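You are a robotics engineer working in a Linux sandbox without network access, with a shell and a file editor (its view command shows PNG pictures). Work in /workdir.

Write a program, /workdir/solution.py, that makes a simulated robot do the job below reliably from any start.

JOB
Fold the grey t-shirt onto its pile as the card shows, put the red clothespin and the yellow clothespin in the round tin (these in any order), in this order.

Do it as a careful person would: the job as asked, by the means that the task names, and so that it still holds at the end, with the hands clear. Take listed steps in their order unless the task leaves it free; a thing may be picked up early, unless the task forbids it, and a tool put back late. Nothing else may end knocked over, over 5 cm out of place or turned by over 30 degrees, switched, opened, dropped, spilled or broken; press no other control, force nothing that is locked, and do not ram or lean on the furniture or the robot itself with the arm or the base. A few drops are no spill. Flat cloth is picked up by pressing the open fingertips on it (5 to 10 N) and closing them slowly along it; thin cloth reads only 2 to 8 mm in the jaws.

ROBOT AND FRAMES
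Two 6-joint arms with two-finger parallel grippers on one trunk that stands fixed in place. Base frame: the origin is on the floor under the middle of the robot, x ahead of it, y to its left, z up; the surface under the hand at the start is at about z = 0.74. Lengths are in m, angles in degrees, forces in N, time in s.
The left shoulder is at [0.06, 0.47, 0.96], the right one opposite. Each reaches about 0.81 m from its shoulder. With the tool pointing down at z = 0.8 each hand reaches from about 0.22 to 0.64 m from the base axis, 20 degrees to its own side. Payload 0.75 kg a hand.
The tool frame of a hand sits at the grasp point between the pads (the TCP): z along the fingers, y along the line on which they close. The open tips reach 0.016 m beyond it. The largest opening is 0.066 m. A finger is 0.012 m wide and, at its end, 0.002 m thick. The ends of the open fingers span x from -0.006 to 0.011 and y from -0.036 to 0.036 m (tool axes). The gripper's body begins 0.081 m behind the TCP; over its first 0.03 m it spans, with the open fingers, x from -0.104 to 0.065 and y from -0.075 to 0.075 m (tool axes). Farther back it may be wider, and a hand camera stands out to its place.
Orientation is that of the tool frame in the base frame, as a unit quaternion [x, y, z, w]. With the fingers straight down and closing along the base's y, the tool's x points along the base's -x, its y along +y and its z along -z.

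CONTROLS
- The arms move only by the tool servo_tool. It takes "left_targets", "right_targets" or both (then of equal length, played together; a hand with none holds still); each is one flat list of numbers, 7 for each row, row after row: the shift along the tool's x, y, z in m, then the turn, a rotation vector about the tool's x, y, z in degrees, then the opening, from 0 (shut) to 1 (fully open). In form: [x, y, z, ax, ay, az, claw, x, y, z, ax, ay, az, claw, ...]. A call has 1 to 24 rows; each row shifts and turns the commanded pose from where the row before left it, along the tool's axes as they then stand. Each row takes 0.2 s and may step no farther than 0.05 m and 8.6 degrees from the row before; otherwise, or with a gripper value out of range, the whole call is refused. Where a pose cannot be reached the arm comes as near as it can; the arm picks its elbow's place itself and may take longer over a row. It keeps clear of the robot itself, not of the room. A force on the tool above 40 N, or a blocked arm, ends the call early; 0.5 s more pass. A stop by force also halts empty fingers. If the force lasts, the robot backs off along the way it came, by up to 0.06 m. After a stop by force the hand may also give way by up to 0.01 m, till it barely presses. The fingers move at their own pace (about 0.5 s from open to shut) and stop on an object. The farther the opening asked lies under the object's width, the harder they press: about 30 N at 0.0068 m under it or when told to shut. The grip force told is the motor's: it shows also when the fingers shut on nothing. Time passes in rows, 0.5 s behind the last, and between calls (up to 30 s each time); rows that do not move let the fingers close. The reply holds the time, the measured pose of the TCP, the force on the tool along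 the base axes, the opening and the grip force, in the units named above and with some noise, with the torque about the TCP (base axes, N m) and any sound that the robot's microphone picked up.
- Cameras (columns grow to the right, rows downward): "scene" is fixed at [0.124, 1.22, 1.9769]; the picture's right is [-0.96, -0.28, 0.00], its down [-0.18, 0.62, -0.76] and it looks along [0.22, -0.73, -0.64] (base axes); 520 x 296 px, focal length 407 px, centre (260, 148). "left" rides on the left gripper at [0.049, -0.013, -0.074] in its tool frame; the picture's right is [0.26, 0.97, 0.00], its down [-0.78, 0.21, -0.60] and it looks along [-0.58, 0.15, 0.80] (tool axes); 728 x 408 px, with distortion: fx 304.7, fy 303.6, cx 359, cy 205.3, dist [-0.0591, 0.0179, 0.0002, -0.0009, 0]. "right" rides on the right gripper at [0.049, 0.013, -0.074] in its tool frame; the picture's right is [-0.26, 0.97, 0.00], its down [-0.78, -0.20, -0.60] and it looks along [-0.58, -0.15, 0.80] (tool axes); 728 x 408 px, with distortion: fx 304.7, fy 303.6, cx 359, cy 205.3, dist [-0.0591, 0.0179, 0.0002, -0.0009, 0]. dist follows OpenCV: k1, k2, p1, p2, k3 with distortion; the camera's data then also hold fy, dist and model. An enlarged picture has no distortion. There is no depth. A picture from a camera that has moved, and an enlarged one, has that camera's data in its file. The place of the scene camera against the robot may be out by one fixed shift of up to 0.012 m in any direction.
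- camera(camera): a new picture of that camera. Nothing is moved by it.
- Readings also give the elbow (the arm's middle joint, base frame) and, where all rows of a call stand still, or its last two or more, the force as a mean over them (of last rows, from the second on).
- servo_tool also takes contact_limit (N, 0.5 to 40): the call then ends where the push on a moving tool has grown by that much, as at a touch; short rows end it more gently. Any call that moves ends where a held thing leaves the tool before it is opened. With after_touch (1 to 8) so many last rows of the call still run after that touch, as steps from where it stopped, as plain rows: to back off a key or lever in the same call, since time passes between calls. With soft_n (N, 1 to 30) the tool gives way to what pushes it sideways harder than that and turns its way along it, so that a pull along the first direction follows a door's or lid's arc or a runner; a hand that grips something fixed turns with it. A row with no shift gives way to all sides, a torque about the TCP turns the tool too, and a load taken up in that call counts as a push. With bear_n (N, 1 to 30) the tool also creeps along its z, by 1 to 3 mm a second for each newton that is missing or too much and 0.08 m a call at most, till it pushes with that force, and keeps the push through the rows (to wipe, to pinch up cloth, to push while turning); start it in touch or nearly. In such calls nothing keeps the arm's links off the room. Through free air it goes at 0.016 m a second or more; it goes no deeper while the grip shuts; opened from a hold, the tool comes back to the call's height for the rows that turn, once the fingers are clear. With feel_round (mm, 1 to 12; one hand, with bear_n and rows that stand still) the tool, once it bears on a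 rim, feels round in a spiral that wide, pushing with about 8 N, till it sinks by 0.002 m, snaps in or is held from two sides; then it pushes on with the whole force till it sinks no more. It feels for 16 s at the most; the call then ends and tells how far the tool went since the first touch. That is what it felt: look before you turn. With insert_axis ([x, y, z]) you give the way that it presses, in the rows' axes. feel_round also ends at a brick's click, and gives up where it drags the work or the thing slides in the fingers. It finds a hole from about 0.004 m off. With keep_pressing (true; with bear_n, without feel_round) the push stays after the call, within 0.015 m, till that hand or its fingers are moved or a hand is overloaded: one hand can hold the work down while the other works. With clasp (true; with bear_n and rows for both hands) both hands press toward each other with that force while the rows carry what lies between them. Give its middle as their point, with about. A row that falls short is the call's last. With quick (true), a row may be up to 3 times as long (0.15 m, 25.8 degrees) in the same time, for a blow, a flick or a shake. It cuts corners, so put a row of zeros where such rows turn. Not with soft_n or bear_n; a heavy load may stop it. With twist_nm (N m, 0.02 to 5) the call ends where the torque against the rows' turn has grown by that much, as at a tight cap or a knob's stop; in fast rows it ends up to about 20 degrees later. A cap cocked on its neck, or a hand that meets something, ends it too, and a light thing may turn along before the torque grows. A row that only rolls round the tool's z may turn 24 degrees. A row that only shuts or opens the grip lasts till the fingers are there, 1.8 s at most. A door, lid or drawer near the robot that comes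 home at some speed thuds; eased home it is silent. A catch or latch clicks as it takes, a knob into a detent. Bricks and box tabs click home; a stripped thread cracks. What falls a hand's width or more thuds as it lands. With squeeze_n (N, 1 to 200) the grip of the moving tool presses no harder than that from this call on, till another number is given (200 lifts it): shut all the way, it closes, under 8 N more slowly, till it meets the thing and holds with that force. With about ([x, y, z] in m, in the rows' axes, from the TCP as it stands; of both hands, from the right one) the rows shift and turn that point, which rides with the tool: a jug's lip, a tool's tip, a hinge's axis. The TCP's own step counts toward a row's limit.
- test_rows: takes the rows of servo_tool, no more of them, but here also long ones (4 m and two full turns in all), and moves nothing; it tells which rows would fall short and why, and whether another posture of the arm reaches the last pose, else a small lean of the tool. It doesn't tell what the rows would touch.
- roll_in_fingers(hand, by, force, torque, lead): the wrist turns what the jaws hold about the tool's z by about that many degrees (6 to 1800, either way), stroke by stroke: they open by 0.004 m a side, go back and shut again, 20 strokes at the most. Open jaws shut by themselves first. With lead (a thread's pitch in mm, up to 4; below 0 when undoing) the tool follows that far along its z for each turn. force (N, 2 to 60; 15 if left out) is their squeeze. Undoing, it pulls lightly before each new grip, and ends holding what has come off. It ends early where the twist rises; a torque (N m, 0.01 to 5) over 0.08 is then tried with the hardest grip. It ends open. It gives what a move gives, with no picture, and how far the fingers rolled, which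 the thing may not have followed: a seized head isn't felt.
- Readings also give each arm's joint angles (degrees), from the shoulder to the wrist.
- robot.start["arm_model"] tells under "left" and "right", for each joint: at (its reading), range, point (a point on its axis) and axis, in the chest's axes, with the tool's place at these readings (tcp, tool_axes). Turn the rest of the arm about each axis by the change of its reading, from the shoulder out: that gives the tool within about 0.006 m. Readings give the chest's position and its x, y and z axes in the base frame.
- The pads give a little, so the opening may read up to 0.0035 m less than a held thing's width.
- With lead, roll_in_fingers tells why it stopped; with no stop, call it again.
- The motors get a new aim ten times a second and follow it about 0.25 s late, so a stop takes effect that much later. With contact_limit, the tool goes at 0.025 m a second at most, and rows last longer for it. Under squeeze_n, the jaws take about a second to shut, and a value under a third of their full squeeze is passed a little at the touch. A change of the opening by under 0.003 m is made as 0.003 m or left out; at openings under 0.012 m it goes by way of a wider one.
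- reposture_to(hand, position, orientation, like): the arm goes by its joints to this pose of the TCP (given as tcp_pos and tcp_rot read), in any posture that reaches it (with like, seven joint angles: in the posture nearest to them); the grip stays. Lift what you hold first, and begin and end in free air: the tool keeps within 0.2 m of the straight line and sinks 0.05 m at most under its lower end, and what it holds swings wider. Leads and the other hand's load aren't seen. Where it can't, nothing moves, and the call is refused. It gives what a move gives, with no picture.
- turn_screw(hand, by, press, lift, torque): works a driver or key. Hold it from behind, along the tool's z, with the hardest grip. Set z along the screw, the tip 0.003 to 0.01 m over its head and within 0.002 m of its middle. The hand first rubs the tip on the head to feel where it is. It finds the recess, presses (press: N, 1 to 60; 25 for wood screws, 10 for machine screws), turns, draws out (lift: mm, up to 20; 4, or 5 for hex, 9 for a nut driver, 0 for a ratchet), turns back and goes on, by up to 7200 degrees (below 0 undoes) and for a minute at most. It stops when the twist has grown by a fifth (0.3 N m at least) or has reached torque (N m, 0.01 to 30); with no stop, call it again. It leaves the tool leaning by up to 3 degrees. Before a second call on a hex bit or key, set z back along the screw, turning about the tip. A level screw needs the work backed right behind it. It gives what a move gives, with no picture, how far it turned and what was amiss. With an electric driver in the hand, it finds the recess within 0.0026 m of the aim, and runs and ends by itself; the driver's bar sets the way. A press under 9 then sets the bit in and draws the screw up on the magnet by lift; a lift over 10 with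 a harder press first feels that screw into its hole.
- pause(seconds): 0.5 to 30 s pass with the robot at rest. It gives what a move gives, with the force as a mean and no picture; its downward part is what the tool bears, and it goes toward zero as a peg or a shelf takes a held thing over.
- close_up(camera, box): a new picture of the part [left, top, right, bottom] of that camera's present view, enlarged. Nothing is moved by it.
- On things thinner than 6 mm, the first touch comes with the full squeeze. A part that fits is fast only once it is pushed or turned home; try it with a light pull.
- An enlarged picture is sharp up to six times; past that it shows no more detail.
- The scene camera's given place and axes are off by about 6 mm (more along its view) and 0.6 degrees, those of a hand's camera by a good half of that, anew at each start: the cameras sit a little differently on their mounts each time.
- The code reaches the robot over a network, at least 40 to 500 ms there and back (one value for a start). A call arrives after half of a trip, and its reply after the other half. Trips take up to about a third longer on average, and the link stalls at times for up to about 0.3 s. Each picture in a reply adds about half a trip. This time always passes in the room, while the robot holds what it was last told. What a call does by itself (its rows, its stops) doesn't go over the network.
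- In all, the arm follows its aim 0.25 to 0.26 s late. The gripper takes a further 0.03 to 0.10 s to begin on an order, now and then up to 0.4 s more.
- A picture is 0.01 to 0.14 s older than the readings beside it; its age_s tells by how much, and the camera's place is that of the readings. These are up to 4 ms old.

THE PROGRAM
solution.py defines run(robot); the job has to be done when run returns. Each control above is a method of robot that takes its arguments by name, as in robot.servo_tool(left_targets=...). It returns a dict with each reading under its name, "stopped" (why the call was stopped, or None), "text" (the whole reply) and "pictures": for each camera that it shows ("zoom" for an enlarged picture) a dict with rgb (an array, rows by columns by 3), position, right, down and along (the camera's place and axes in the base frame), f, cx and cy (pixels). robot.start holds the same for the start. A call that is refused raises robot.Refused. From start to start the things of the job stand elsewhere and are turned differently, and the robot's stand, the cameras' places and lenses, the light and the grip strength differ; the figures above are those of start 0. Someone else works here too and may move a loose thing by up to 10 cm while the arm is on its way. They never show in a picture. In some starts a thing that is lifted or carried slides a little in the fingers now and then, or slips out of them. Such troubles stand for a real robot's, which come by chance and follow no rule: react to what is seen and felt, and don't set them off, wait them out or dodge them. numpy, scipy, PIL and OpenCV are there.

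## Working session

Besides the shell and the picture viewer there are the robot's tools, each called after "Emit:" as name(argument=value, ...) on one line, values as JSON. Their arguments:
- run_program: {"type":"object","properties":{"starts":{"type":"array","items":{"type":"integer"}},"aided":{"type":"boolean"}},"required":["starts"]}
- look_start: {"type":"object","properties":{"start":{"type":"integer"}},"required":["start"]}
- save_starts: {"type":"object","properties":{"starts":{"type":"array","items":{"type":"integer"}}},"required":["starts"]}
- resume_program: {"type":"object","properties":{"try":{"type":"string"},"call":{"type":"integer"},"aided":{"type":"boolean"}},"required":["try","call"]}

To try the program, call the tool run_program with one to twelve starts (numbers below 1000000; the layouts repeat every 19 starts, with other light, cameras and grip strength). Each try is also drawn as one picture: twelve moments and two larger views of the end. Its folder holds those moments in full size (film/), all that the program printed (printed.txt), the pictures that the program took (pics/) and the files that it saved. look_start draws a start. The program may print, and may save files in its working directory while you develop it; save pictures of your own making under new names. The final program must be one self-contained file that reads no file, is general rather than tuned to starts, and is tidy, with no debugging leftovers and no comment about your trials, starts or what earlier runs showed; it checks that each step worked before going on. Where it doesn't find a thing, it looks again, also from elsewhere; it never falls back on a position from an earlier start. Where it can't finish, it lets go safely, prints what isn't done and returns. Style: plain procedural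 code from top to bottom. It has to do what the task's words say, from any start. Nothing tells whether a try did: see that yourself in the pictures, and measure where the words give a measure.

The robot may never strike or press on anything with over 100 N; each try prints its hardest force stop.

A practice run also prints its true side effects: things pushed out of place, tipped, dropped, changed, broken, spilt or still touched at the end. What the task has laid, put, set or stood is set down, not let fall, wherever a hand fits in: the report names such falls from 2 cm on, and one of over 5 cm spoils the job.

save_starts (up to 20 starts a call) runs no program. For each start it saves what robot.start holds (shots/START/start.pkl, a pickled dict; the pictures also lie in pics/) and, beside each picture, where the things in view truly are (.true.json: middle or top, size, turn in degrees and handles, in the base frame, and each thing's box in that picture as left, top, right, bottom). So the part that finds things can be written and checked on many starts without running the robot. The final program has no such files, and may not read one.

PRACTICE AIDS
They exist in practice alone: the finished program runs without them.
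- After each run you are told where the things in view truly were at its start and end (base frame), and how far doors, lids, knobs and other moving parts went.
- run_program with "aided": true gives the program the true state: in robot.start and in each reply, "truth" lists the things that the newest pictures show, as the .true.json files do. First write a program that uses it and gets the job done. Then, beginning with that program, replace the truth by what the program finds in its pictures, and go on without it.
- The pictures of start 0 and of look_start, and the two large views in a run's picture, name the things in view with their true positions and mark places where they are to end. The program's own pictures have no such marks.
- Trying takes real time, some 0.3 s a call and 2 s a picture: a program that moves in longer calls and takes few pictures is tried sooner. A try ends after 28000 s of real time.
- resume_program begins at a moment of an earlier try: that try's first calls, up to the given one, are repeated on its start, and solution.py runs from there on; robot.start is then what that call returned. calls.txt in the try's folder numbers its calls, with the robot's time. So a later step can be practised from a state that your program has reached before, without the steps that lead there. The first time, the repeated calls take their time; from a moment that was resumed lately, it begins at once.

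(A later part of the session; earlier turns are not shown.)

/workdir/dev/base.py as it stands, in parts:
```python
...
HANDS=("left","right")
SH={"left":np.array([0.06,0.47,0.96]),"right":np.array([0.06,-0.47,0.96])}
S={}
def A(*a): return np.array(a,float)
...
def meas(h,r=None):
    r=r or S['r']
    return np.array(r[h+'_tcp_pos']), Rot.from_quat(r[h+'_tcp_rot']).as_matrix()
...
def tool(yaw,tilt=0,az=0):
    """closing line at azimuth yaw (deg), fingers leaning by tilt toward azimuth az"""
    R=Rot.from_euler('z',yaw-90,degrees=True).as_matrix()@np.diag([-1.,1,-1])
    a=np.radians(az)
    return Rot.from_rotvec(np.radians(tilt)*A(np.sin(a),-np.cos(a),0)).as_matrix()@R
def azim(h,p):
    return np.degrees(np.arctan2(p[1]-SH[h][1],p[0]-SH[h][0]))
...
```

```bash
cd /workdir; ls runs; cat runs/*_start18/printed.txt
```

```text
002_start3
003_start0
003_start15
003_start18
[ 0.4596 -0.0197  0.8   ] right
#1 t=2.1 real=2.6 left p=[0.36   0.4694 1.0582] err=[ 0.  -0.6 -1.8] rot=[-0.3  0.6  0.1] F=[10.2, -0.1, 5.1] op=0.0659 gf=0.1 stop=None
#2 t=5.7 real=3.9 right p=[ 0.4558 -0.0201  0.882 ] err=[-3.8204 -0.3652  2.    ] rot=[-0.3  0.2  0. ] F=[-13.9, -15.4, 0.6] op=0.046 gf=0.1 stop=None
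#3 pic right real=2.6
#4 t=7.3 real=1.6 right p=[ 0.4604 -0.0161  0.8085] err=[0.7796 3.6348 8.5   ] rot=[ 0.4 -0.4  0. ] F=[2.3, 2.5, 2.6] op=0.046 gf=0.0 stop=None
#5 t=10.5 real=29.1 right p=[ 0.4607 -0.0162  0.7588] err=[ 1.0796  3.5348 28.8   ] rot=[ 0.4 -0.2  0. ] F=[2.4, 3.5, -0.4] op=0.0458 gf=0.0 stop=stopped in row 6 (right hand): the force on the tool changed by as much as was asked; the commanded pose now lies on the row's line, as far along as the tool got
t: 10.5
 0.0, 1.0]]
stopped in row 6 (right hand): the force on the tool changed by as much as was asked; the commanded pose now lies on the row's line, as far along as the tool got
#6 pic right real=8.6
#7 t=15.1 real=55.6 right p=[ 0.4667 -0.012   0.7553] err=[ 6.   4.2 -3.5] rot=[ 0.6 -0.6 -0.1] F=[-13.3, -14.6, 11.1] op=0.0029 gf=32.7 stop=None
t: 15.1
left_tcp_pos: [0.3588, 0.4687, 1.0575]
left_tcp_rot: [-0.001, 1.0, -0.004, -0.006]
left_force: [1.8, -0.7, 2.2]
left_mean force: [2.06, -0.34, 1.84]
left_wrist_torque: [0.09, 0.19, 0.0]
left_opening: 0.0659
left_grasp_force: 0.1
left_joint angles: [-0.2, -10.9, 0.0, 102.6, 0.5, 89.1, -0.1]
left_elbow: [0.062, 0.4701, 1.2661]
right_tcp_pos: [0.4667, -0.012, 0.7553]
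right_tcp_rot: [0.798, -0.595, 0.007, -0.089]
right_force: [-13.3, -14.6, 11.1]
right_mean force: [-9.38, -10.58, 8.32]
right_wrist_torque: [0.24, -0.15, -0.04]
right_opening: 0.0029
right_grasp_force: 32.7
right_joint angles: [48.3, 62.0, 0.0, 46.7, 0.1, 61.0, -58.4]
right_elbow: [0.2551, -0.2509, 1.048]
right joints allow a turn about the tool's z of: [230.0, -110.0]
chest position: [-0.0001, 0.0002, 0.9601]
chest axes: [[1.0, 0.0, 0.0002], [0.0, 1.0, 0.0], [-0.0002, 0.0, 1.0]]
#8 pic right real=3.2
#9 t=17.2 real=14.4 right p=[ 0.4536 -0.0248  0.8694] err=[ -6.0204  -5.0652 -30.6   ] rot=[-1.2  1.3  0.1] F=[1.1, 0.8, -6.6] op=0.0029 gf=32.8 stop=None
#10 pic scene real=3.9
#11 t=20.9 real=28.8 right p=[0.4202 0.0022 1.2677] err=[  0.2   2.2 -32.3] rot=[-2.   2.  -0.1] F=[2.0, 0.8, -5.5] op=0.0029 gf=33.5 stop=None
#12 pic scene real=3.3
27.55772852897644
[{'name': 'grey t-shirt', 'centre': [0.42, 0.014, 0.977], 'corners': [[0.531, -0.001, 0.866], [0.541, 0.056, 0.836], [0.33, 0.082, 0.823], [0.319, -0.035, 0.805]], 'top_z': 1.299, 'own_corners': [[0.43, -0.007, 0.885], [0.452, 0.029, 0.742], [0.402, -0.036, 0.769], [0.423, 0.007, 1.299]], 'lies_open': 0.14, 'neck': [0.5, 0.011, 1.027]}, {'name': 'red clothespin', 'centre': [0.358, 0.235, 0.745], 'size': [0.072, 0.017, 0.011], 'yaw': 57.0, 'tilt': 0, 'foot_top_z': [0.74, 0.751]}, {'name': 'tin', 'top': [0.57, 0.186, 0.744], 'size': [0.074, 0.074], 'yaw': -69.0}, {'name': 'yellow clothespin', 'centre': [0.416, 0.139, 0.745], 'size': [0.072, 0.017, 0.011], 'yaw': -12.0, 'tilt': 0, 'foot_top_z': [0.74, 0.751]}]
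total 185.25725436210632
```

View /workdir/runs/003_start18/film.png

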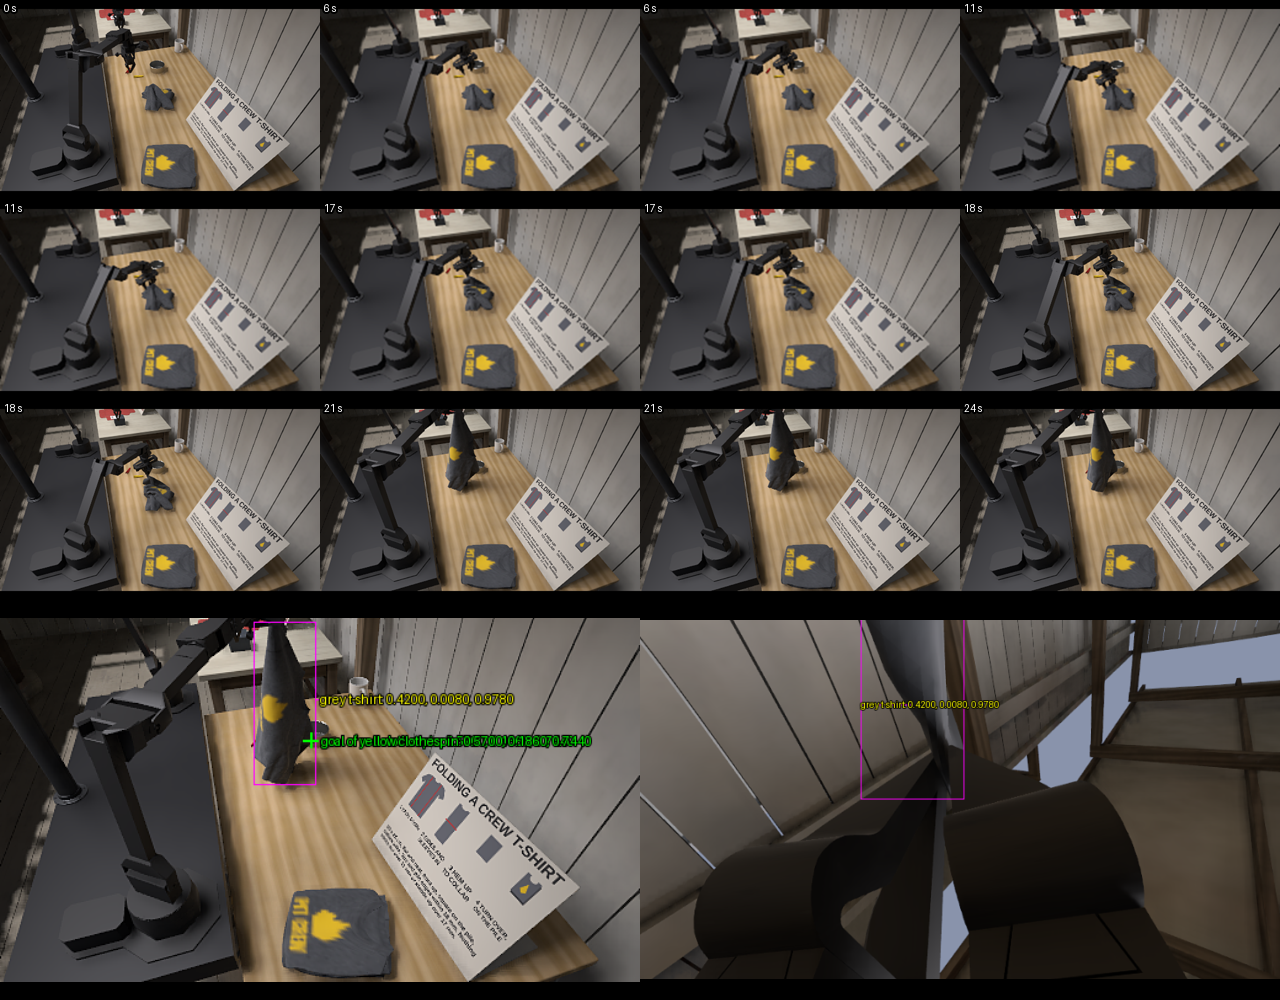

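```bash
cd /workdir; cat > dev/mont.py <<'EOF'
import sys,cv2,numpy as np,glob,os
def mont(fs,out,cols=3,w=640):
    ims=[]
    for f in fs:
        im=cv2.imread(f) if isinstance(f,str) else f
        if im is None: continue
        im=cv2.resize(im,(w,int(round(w*im.shape[0]/im.shape[1]))),interpolation=cv2.INTER_AREA if im.shape[1]>w else cv2.INTER_CUBIC)
        if isinstance(f,str): cv2.putText(im,f.replace('runs/','').replace('pics/','').replace('.png','').replace('/workdir/',''),(3,13),0,0.45,(0,255,0),1,cv2.LINE_AA)
        ims.append(im)
    H=max(i.shape[0] for i in ims)
    ims=[np.pad(i,((0,H-i.shape[0]),(0,0),(0,0))) for i in ims]
    while len(ims)%cols: ims.append(ims[0]*0)
    cv2.imwrite(out,np.vstack([np.hstack(ims[i:i+cols]) for i in range(0,len(ims),cols)]))
if __name__=='__main__':
    mont(sys.argv[3:],'/workdir/v/a.png',int(sys.argv[1]),int(sys.argv[2]))
EOF
ls runs/003_start18/pics | grep png; python3 dev/mont.py 3 640 runs/003_start18/pics/00[1-9]*png runs/003_start18/pics/01*png runs/003_start15/pics/01[2]*png
```

```text
000_left.png
000_right.png
000_scene.png
004_right.png
007_right.png
010_right.png
013_scene.png
015_scene.png
```

View /workdir/v/a.png

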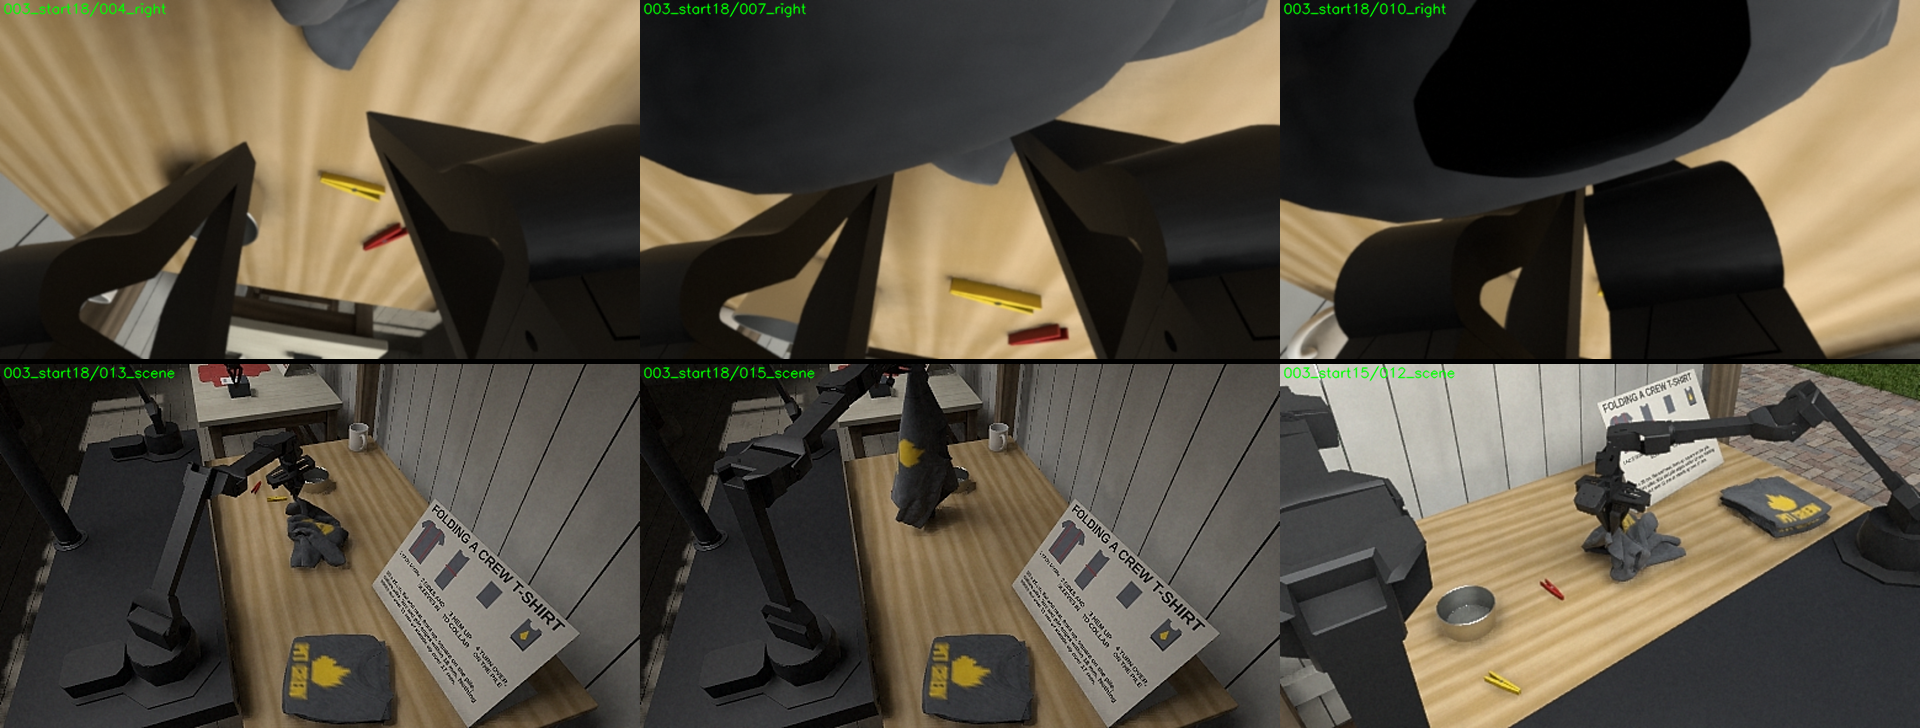

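```bash
cd /workdir; cat > dev/vis.py <<'EOF'
import numpy as np, cv2, json, pickle
def project(c,P):
    d=np.asarray(P,float)-np.array(c['position'])
    z=d@np.array(c['along']); zz=np.where(z>1e-3,z,1e-3)
    x=d@np.array(c['right'])/zz; y=d@np.array(c['down'])/zz
    ok=z>1e-3
    if 'dist' in c:
        k1,k2,p1,p2,k3=c['dist']; r2=x*x+y*y; ok=ok&(r2<3.0); r2=np.minimum(r2,3.0); s=1+k1*r2+k2*r2*r2+k3*r2**3
        x,y=x*s+2*p1*x*y+p2*(r2+2*x*x),y*s+p1*(r2+2*y*y)+2*p2*x*y
    return np.stack([np.where(ok,c['cx']+c['f']*x,-1e4),np.where(ok,c['cy']+c.get('fy',c['f'])*y,-1e4)],-1)
def top(c,x0=0.1,x1=1.05,y0=-1.0,y1=0.75,res=0.003,z=0.74):
    X,Y=np.meshgrid(np.arange(x1,x0,-res),np.arange(y1,y0,-res),indexing='ij')
    uv=project(c,np.stack([X,Y,X*0+z],-1)).astype(np.float32)-0.5
    return cv2.remap(c['rgb'],uv[...,0],uv[...,1],cv2.INTER_LINEAR)
def load(f):
    c=json.load(open(f.replace('.png','.json'))); c['rgb']=cv2.imread(f)[...,::-1].copy(); return c
def grid(im,x1,y1,res,step=0.1):
    im=im.copy()
    for x in np.arange(np.floor(x1/step)*step,x1-res*im.shape[0],-step):
        r=int((x1-x)/res); im[r,::4]=(0,255,255); cv2.putText(im,f'{x:.2f}',(0,r),0,0.35,(0,255,255))
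    for y in np.arange(np.floor(y1/step)*step,y1-res*im.shape[1],-step):
        c=int((y1-y)/res); im[::4,c]=(0,255,255); cv2.putText(im,f'{y:.1f}',(c,10),0,0.33,(0,255,255))
    return im
EOF
python3 -c "
import sys; sys.path.insert(0,'dev')
from vis import *; from mont import mont
ims=[]
for i in range(19):
    s=pickle.load(open(f'shots/{i}/start.pkl','rb'))
    im=grid(top(s['pictures']['scene'],res=0.0036),1.05,0.75,0.0036)
    for sy in (.47,-.47):
        for r in (0.6,0.74): cv2.circle(im,(int((0.75-sy)/.0036),int((1.05-0.06)/.0036)),int(r/.0036),(0,255,0))
    cv2.putText(im,str(i),(30,40),0,1,(255,0,0),2)
    ims.append(im[...,::-1].copy())
    print(i,s['left_tcp_pos'],s['right_tcp_pos'],s['left_elbow'],s['arm_model']['left']['point'][1],s['arm_model']['right']['point'][1],s['chest position'],s['pictures']['scene']['position'],s['pictures']['scene']['f'],s['pictures']['left']['f'])
mont(ims,'v/a.png',4,ims[0].shape[1])
"
```

```text
0 [0.3701, 0.1922, 1.0113] [0.3426, -0.0808, 0.97] [0.15, 0.3889, 1.241] [0.06, 0.47, 0.0] [0.06, -0.47, 0.0] [0.0001, 0.0001, 0.96] [0.124  1.22   1.9769] 406.6 304.7
1 [0.3341, 0.1125, 1.0177] [0.3645, -0.2034, 1.0486] [0.1541, 0.348, 1.2239] [0.06, 0.47, 0.0] [0.06, -0.47, 0.0] [-0.0002, 0.0001, 0.9601] [-0.2246  0.3969  1.4909] 385.1 304.7
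2 [0.3194, 0.1515, 1.0192] [0.3071, -0.1742, 1.0554] [0.1331, 0.381, 1.2438] [0.06, 0.47, 0.0] [0.06, -0.47, 0.0] [0.0001, -0.0, 0.9599] [-0.0593 -1.3359  1.7068] 406.6 304.7
3 [0.3412, 0.0865, 1.0204] [0.34, -0.2909, 1.0887] [0.1659, 0.326, 1.2081] [0.06, 0.47, 0.0] [0.06, -0.47, 0.0] [0.0001, 0.0002, 0.9597] [ 0.0914 -1.1068  1.5635] 406.6 304.7
4 [0.2878, 0.0131, 1.0486] [0.3082, -0.2827, 1.1006] [0.161, 0.2679, 1.1672] [0.06, 0.47, 0.0] [0.06, -0.47, 0.0] [0.0001, 0.0001, 0.9601] [ 0.1563 -1.0162  1.6664] 328.0 304.7
5 [0.3467, 0.0596, 0.9697] [0.4333, -0.3543, 1.033] [0.177, 0.3031, 1.1878] [0.06, 0.47, 0.0] [0.06, -0.47, 0.0] [0.0, -0.0001, 0.96] [-0.3156 -1.3047  1.7295] 406.6 304.7
6 [0.3584, 0.2141, 1.0416] [0.3418, -0.0856, 0.9704] [0.133, 0.4071, 1.25] [0.06, 0.47, 0.0] [0.06, -0.47, 0.0] [0.0001, 0.0, 0.9601] [ 0.3313 -1.0381  1.4831] 343.0 304.7
7 [0.3353, 0.1088, 0.9971] [0.3098, -0.1698, 1.09] [0.156, 0.344, 1.222] [0.06, 0.47, 0.0] [0.06, -0.47, 0.0] [-0.0001, 0.0002, 0.96] [ 0.0946 -0.8099  1.6576] 406.6 304.7
8 [0.3423, 0.0837, 0.9699] [0.3237, -0.1405, 1.0217] [0.169, 0.3219, 1.2039] [0.06, 0.47, 0.0] [0.06, -0.47, 0.0] [-0.0001, 0.0001, 0.9601] [ 0.1109 -1.0796  1.4486] 368.1 304.7
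9 [0.3983, 0.1218, 0.9693] [0.2683, -0.1063, 1.0734] [0.1929, 0.333, 1.199] [0.06, 0.47, 0.0] [0.06, -0.47, 0.0] [0.0001, -0.0, 0.9599] [ 0.1056 -1.0713  1.4919] 406.6 304.7
10 [0.351, 0.0139, 0.969] [0.3525, -0.2829, 1.0859] [0.1919, 0.2629, 1.1422] [0.06, 0.47, 0.0] [0.06, -0.47, 0.0] [-0.0, 0.0001, 0.9601] [-0.3091  0.1537  1.4949] 406.6 304.7
11 [0.3309, 0.123, 1.0139] [0.3694, -0.2442, 0.9957] [0.148, 0.357, 1.2299] [0.06, 0.47, 0.0] [0.06, -0.47, 0.0] [-0.0001, -0.0, 0.9601] [ 0.4169 -1.1741  1.5464] 295.5 304.7
12 [0.2956, 0.1943, 1.0988] [0.3451, -0.0698, 1.0241] [0.1041, 0.418, 1.2582] [0.06, 0.47, 0.0] [0.06, -0.47, 0.0] [-0.0001, -0.0, 0.9601] [0.2522 0.6539 1.4095] 334.8 304.7
13 [0.3701, 0.1928, 1.0128] [0.3748, -0.1823, 0.9939] [0.1501, 0.39, 1.2411] [0.06, 0.47, 0.0] [0.06, -0.47, 0.0] [0.0002, 0.0001, 0.9601] [ 0.4018 -1.1339  1.4536] 310.8 304.7
14 [0.3311, 0.1221, 1.0516] [0.4078, -0.2306, 1.0008] [0.1492, 0.356, 1.229] [0.06, 0.47, 0.0] [0.06, -0.47, 0.0] [-0.0, -0.0001, 0.9602] [-0.3192  0.2967  1.1175] 406.6 304.7
15 [0.3972, 0.3067, 1.0681] [0.2782, -0.0737, 1.055] [0.13, 0.436, 1.2561] [0.06, 0.47, 0.0] [0.06, -0.47, 0.0] [-0.0001, -0.0001, 0.9599] [-0.2212  0.4911  1.4326] 395.1 304.7
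16 [0.3157, 0.1591, 1.0314] [0.3331, -0.115, 0.9929] [0.1271, 0.3879, 1.2471] [0.06, 0.47, 0.0] [0.06, -0.47, 0.0] [0.0, -0.0001, 0.96] [-0.1729 -0.7299  2.0658] 406.6 304.7
17 [0.3434, 0.0804, 1.0346] [0.3929, -0.255, 1.0398] [0.17, 0.3191, 1.2019] [0.06, 0.47, 0.0] [0.06, -0.47, 0.0] [0.0, 0.0, 0.9602] [ 0.3224 -1.7988  1.9822] 406.6 304.7
18 [0.3491, 0.2302, 1.0813] [0.3442, -0.0732, 0.9697] [0.1212, 0.419, 1.2549] [0.06, 0.47, 0.0] [0.06, -0.47, 0.0] [0.0001, 0.0002, 0.9601] [ 0.2442 -0.969   1.571 ] 304.2 304.7
```

View /workdir/v/a.png

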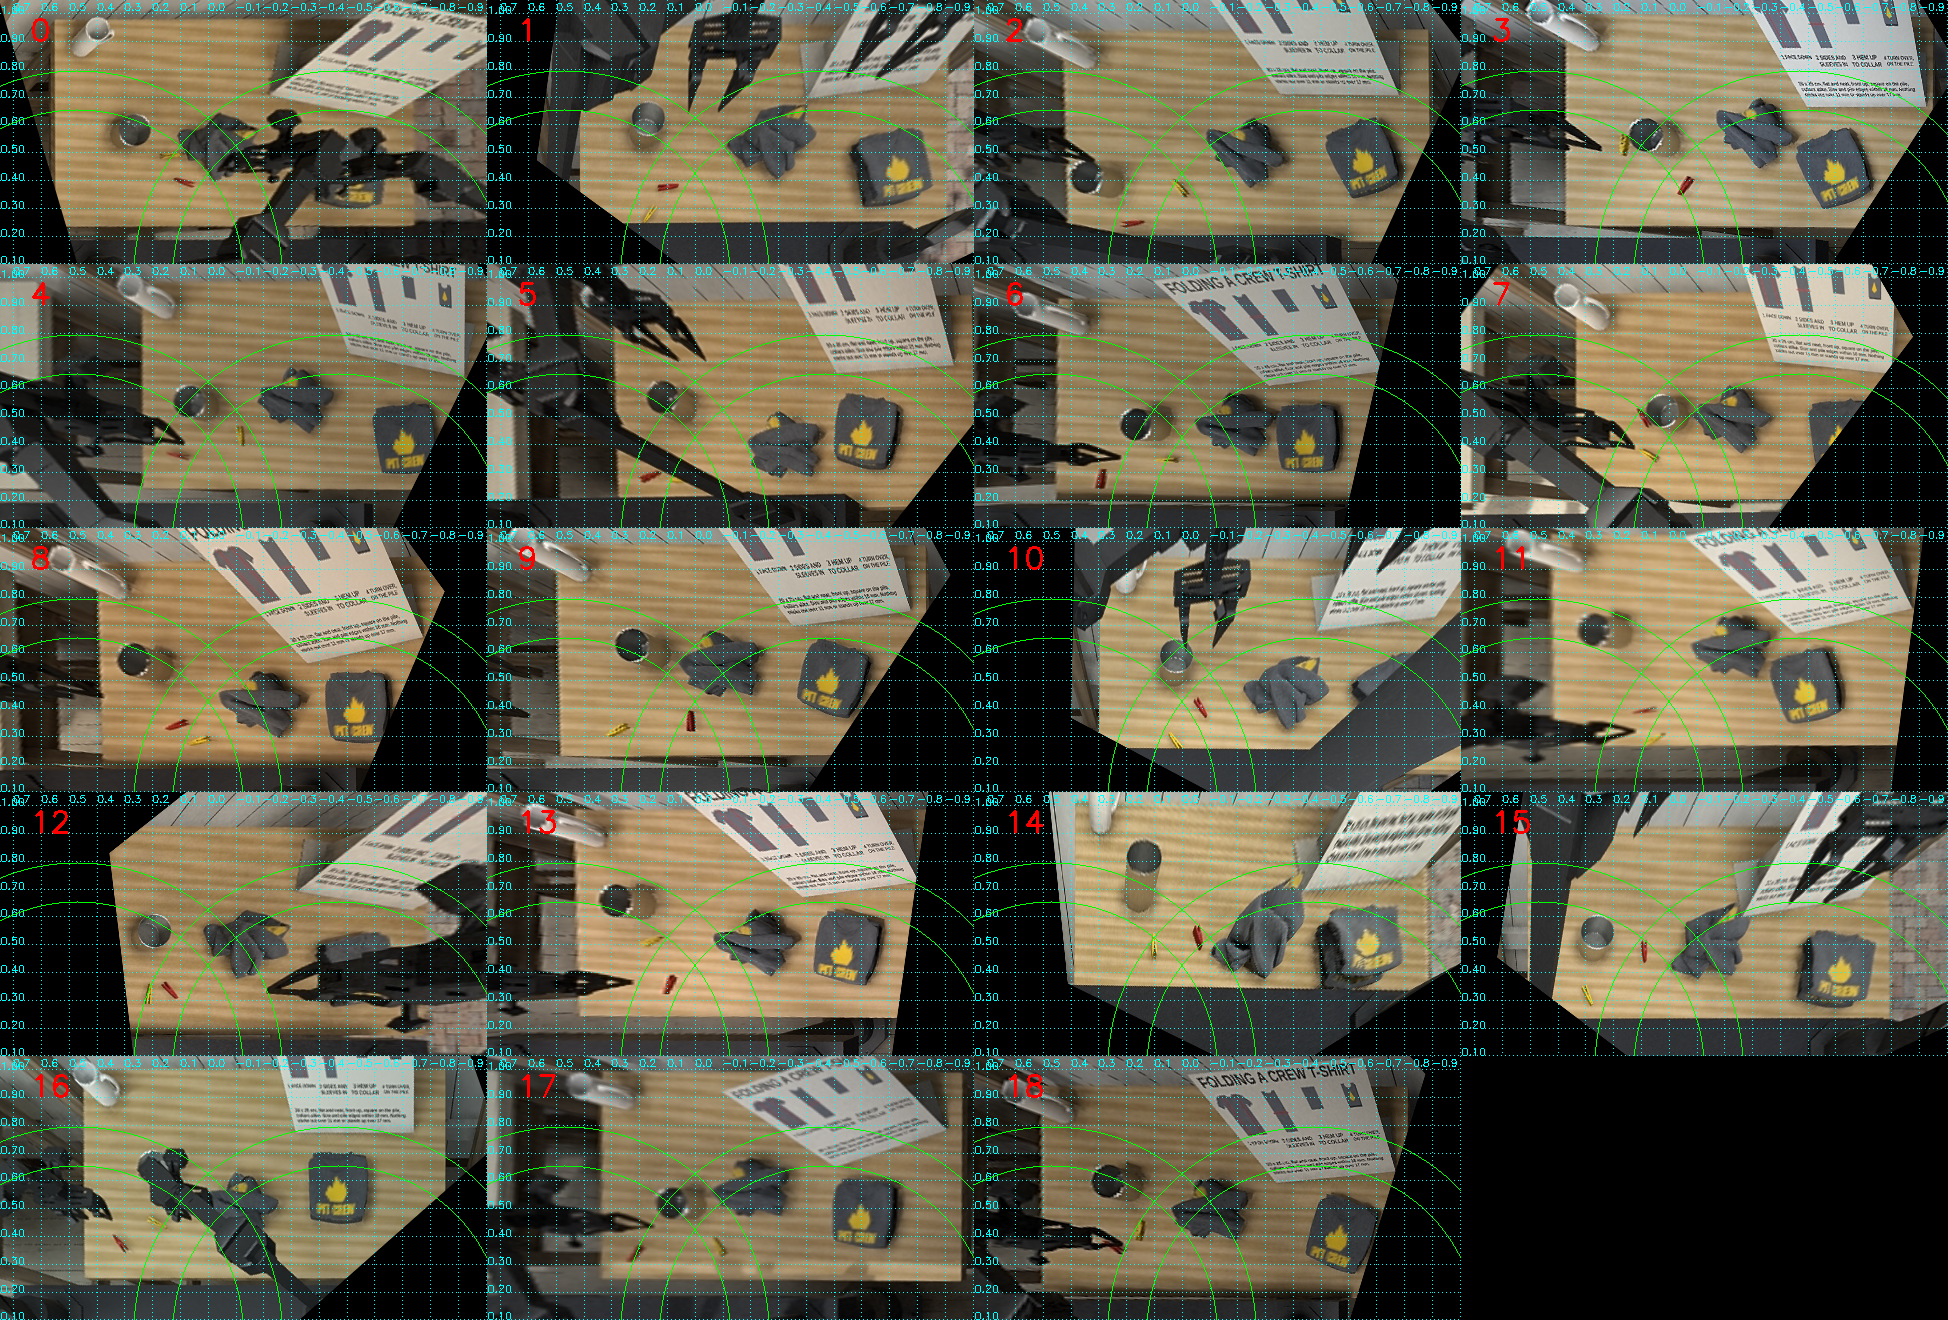

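```bash
cd /workdir
cat >> dev/base.py <<'EOF'

TABLE=0.74
L1=np.hypot(0.3,0.06); OFF=np.arctan2(0.06,0.3)
def rz(a): return Rot.from_euler('z',a).as_matrix()
def ry(a): return Rot.from_euler('y',a).as_matrix()
def rx(a): return Rot.from_euler('x',a).as_matrix()
TOOL0=np.array([[0,0,1.],[0,1,0],[-1,0,0]])
def fk(h,q):
    """q: waist azimuth, shoulder, elbow, forearm roll, wrist pitch, wrist roll (rad, own convention)"""
    R=rz(q[0]); p=SH[h]+R@ry(q[1])@A(0.06,0,0.3)
    R=R@ry(q[1]+q[2]-np.pi/2); p=p+R@A(0.3,0,0)
    R=R@rx(q[3])@ry(q[4]); p=p+R@A(0.2,0,0)
    return p,R@rx(q[5])@TOOL0
def ik(h,p,R):
    w=p-0.2*R[:,2]-SH[h]; d=np.linalg.norm(w)
    if d>L1+0.3-1e-4 or d<0.02: return None
    q0=np.arctan2(w[1],w[0])
    q1=np.arctan2(np.hypot(w[0],w[1]),w[2])-np.arccos((L1*L1+d*d-0.09)/(2*L1*d))-OFF
    q2=np.pi-np.arccos((L1*L1+0.09-d*d)/(2*L1*0.3))+OFF
    M=(rz(q0)@ry(q1+q2-np.pi/2)).T@R@TOOL0.T
    q4=np.arccos(np.clip(M[0,0],-1,1)); q3=np.arctan2(M[1,0],-M[2,0]); q5=np.arctan2(M[0,1],M[0,2])
    return A(q0,q1,q2,q3,q4,q5)
def joints(h,r=None):
    q=np.radians(np.delete((r or S['r'])[h+'_joint angles'],2))
    return q*(A(-1,1,1,-1,1,-1) if h=='left' else A(1,1,1,1,1,1))
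def ok(h,p,R,margin=2):
    q=ik(h,p,R)
    if q is None: return False
    q=np.degrees(q)
    return q[1]<70-margin and 11.3+8+3*margin<q[2]<170 and 10<q[4]<126-margin and abs(q[5])<170 and abs(q[3])<100
def wrap(a): return (a+180)%360-180
def down(h,p,yaw,flip=True,maxtilt=46):
    """tool pose with level closing line at yaw, leaning as little as the reach allows"""
    az=azim(h,p)
    if flip: yaw=(yaw-az)%180+az
    lean=yaw-90 if np.cos(np.radians(yaw-90-az))>0 else yaw+90
    for t in range(0,maxtilt,2):
        R=tool(yaw,t,lean)
        if ok(h,p-A(0,0,0.02),R) and ok(h,p+A(0,0,0.03),R): return R
def best_down(h,xy,yaw,z=TABLE+0.016,flip=True):
    best=None
    for d in range(-90,91,5):
        R=down(h,A(xy[0],xy[1],z),yaw+d,flip)
        if R is not None:
            c=abs(d)+0.7*np.degrees(np.arccos(-R[2,2]))
            if best is None or c<best[0]: best=(c,R,d)
    print('best_down',h,xy,yaw,best and (best[0],best[2]))
    return best[1]
def yaw_of(R): 
    z=R[:,2]; ax=np.cross(z,[0,0,-1]); s=np.linalg.norm(ax)
    Rv=R if s<1e-6 else Rot.from_rotvec(ax/s*np.arctan2(s,-z[2])).as_matrix()@R
    return np.degrees(np.arctan2(Rv[1,1],Rv[0,1]))
def aloft(h,p,yaw,mintilt=0):
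    az=azim(h,p)
    for t in range(mintilt,120,3):
        R=tool(yaw,t,az)
        if ok(h,p,R,3): return R
    print('unreachable',h,p,yaw); return tool(yaw,60,az)
def tip2tcp(tip,R): return np.asarray(tip,float)-0.016*R[:,2]-0.0025*R[:,0]
def startno(): return int(os.getcwd().split('start')[-1].split('_')[0])
EOF
python3 -c "
import sys; sys.path.insert(0,'dev')
from base import *
import glob
for f in glob.glob('runs/003*/log.pkl'):
  for name,k,r,c in pickle.load(open(f,'rb')):
    if name=='servo_tool':
      for h in HANDS:
        if h+'_targets' in k:
          p,R=meas(h,r); q=joints(h,r); p2,R2=fk(h,q)
          print(h,(p2-p)*1000,Rot.from_matrix(R2@R.T).as_rotvec(degrees=True).round(1),np.degrees(ik(h,p,R)-q).round(1),np.degrees(q).round(0),'cmd',np.degrees(ik(h,*c[h][:2])-q).round(1) if ik(h,*c[h][:2]) is not None else None)
"
```

```text
left [ 0.3812  0.1683 -0.4869] [0.  0.2 0. ] [-0.  -0.2  0.1 -0.  -0.1  0. ] [  0. -10. 102.  -0.  89.   0.] cmd [-0.4 -0.9  0.3  0.3  0.1 -0.4]
right [ 0.1306  0.8862 -0.2979] [ 0.  -0.1  0. ] [-0.1 -0.2  0.3  0.  -0.1 -0. ] [ 49.  49.  46.   0.  82. -65.] cmd [-0.1  0.1  0.3 -0.  -0.7 -0.1]
right [ 0.2487 -0.1045 -1.3241] [-0.1 -0.1  0.1] [-0.  -0.2  0.1  0.2  0.1  0. ] [ 49.  54.  52.   0.  71. -65.] cmd [ 0.   0.4  0.9  0.  -0.9  0.3]
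right [-0.0995  0.2931 -0.4708] [-0.1  0.   0.1] [-0.  -0.1  0.2  0.  -0.1  0. ] [ 49.  58.  53.   0.  67. -65.] cmd [ 0.   3.1  0.7  0.  -4.3  0.3]
right [ 0.0664  0.4357 -0.9505] [-0.1 -0.1 -0.1] [-0.1 -0.2  0.2  0.1  0.  -0.2] [ 48.  59.  51.   0.  66. -65.] cmd [ 0.1 -1.6  1.8 -0.1  1.1  0. ]
right [-0.0767  0.5413 -0.7393] [ 0.  -0.   0.1] [-0.  -0.1  0.1 -0.   0.1  0. ] [ 49.  49.  49.   0.  80. -65.] cmd [ 0.  -0.4 -5.1 -0.1  3.9  0.2]
right [-0.1691  0.8028  0.0481] [0.1 0.1 0. ] [-0.1 -0.1  0.1  0.1 -0.  -0.2] [52.  7. 76.  1. 15.  0.] cmd [ 0.1  1.2 -6.6 -0.6  3.3 -0.1]
right [ 0.3413  0.0652 -0.4533] [0.  0.  0.1] [ 0.  -0.1  0.  -0.   0.   0.1] [ -1. -11. 103.   1.  88.  -1.] cmd [ 0.6 -0.6 -1.  -0.6  0.4  0.6]
left [ 0.6654 -0.3043 -0.7536] [ 0.  -0.2  0. ] [ 0.  -0.2  0.2 -0.1  0.1  0.1] [-38.  52.  44.   0.  66.  73.] cmd [ 0.  -0.2  0.2 -0.2 -0.3  0.2]
left [ 0.3027 -0.1928 -0.9423] [ 0.2 -0.  -0.1] [ 0.  -0.3  0.4 -0.1 -0.2 -0.1] [-38.  57.  48.   0.  56.  73.] cmd [ 0.  -0.6  2.3 -0.1 -1.4  0.1]
left [ 0.0782 -0.0906 -0.4656] [ 0.  -0.1 -0.1] [ 0.  -0.  -0.  -0.1  0.1 -0. ] [-38.  61.  49.   0.  51.  73.] cmd [ 0.   2.9  0.8 -0.1 -3.2  0.1]
left [ 0.3092  0.0908 -0.6388] [ 0.1 -0.1 -0.1] [ 0.  -0.1  0.1 -0.1  0.1 -0.1] [-38.  64.  44.   0.  51.  73.] cmd [ 0.  -3.4  5.2 -0.1 -0.5 -0.2]
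left [ 0.5226  0.2804 -1.1147] [ 0.  -0.   0.1] [-0.  -0.1  0.1 -0.1  0.1  0. ] [-38.  51.  47.  -0.  64.  73.] cmd [-0.2  0.3 -6.1  0.   4.4 -0.2]
left [ 0.1149 -0.7787 -0.04  ] [-0.   0.1 -0. ] [ 0.  -0.1  0.2 -0.  -0.1  0.1] [-53.   7.  74.   2.  16.  -1.] cmd [ 0.4  0.8 -5.6 -1.5  2.6  1.3]
left [ 0.1781  0.0768 -0.1064] [ 0.   0.1 -0. ] [ 0.  -0.1  0.1 -0.  -0.1  0. ] [  0. -11. 102.  -0.  89.  -0.] cmd [-0.1 -0.5  0.1  0.3 -0.3 -0. ]
right [ 0.0871  0.2141 -0.1743] [ 0.  -0.   0.1] [-0.  -0.  -0.  -0.   0.1  0.1] [ 49.  51.  44.  -0.  77. -58.] cmd [-0.3  0.6 -0.8  0.1 -0.1 -0.2]
right [ 0.3913  0.2252 -0.3489] [-0.1 -0.   0.1] [-0.  -0.2  0.3  0.1 -0.2  0.1] [ 49.  56.  48.  -0.  66. -58.] cmd [-0.2  0.   1.5  0.1 -1.  -0.1]
right [ 0.8105  0.025  -0.1729] [-0.  -0.1  0.1] [ 0.  -0.1  0.2  0.1  0.   0. ] [ 48.  60.  49.   0.  61. -58.] cmd [-0.1  2.5  0.7  0.  -2.7  0. ]
right [ 0.8424 -0.1255 -0.396 ] [ 0.  -0.   0.1] [ 0.1 -0.1  0.2 -0.  -0.   0.2] [ 48.  62.  47.   0.  61. -58.] cmd [ 0.2 -1.8  2.8  0.  -0.1  0.1]
right [ 0.0974  0.3057 -0.5627] [-0.1 -0.   0.1] [-0.  -0.2  0.2  0.1 -0.1  0. ] [ 48.  51.  45.   0.  76. -58.] cmd [-0.1 -0.3 -5.3 -0.1  3.8  0.1]
right [0.7832 0.5063 0.1383] [-0.1 -0.   0. ] [ 0.  -0.2  0.3 -0.1 -0.2  0.2] [53.  8. 73. -1. 17.  1.] cmd [-0.2  0.1 -4.5  0.7  1.6 -1. ]
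```

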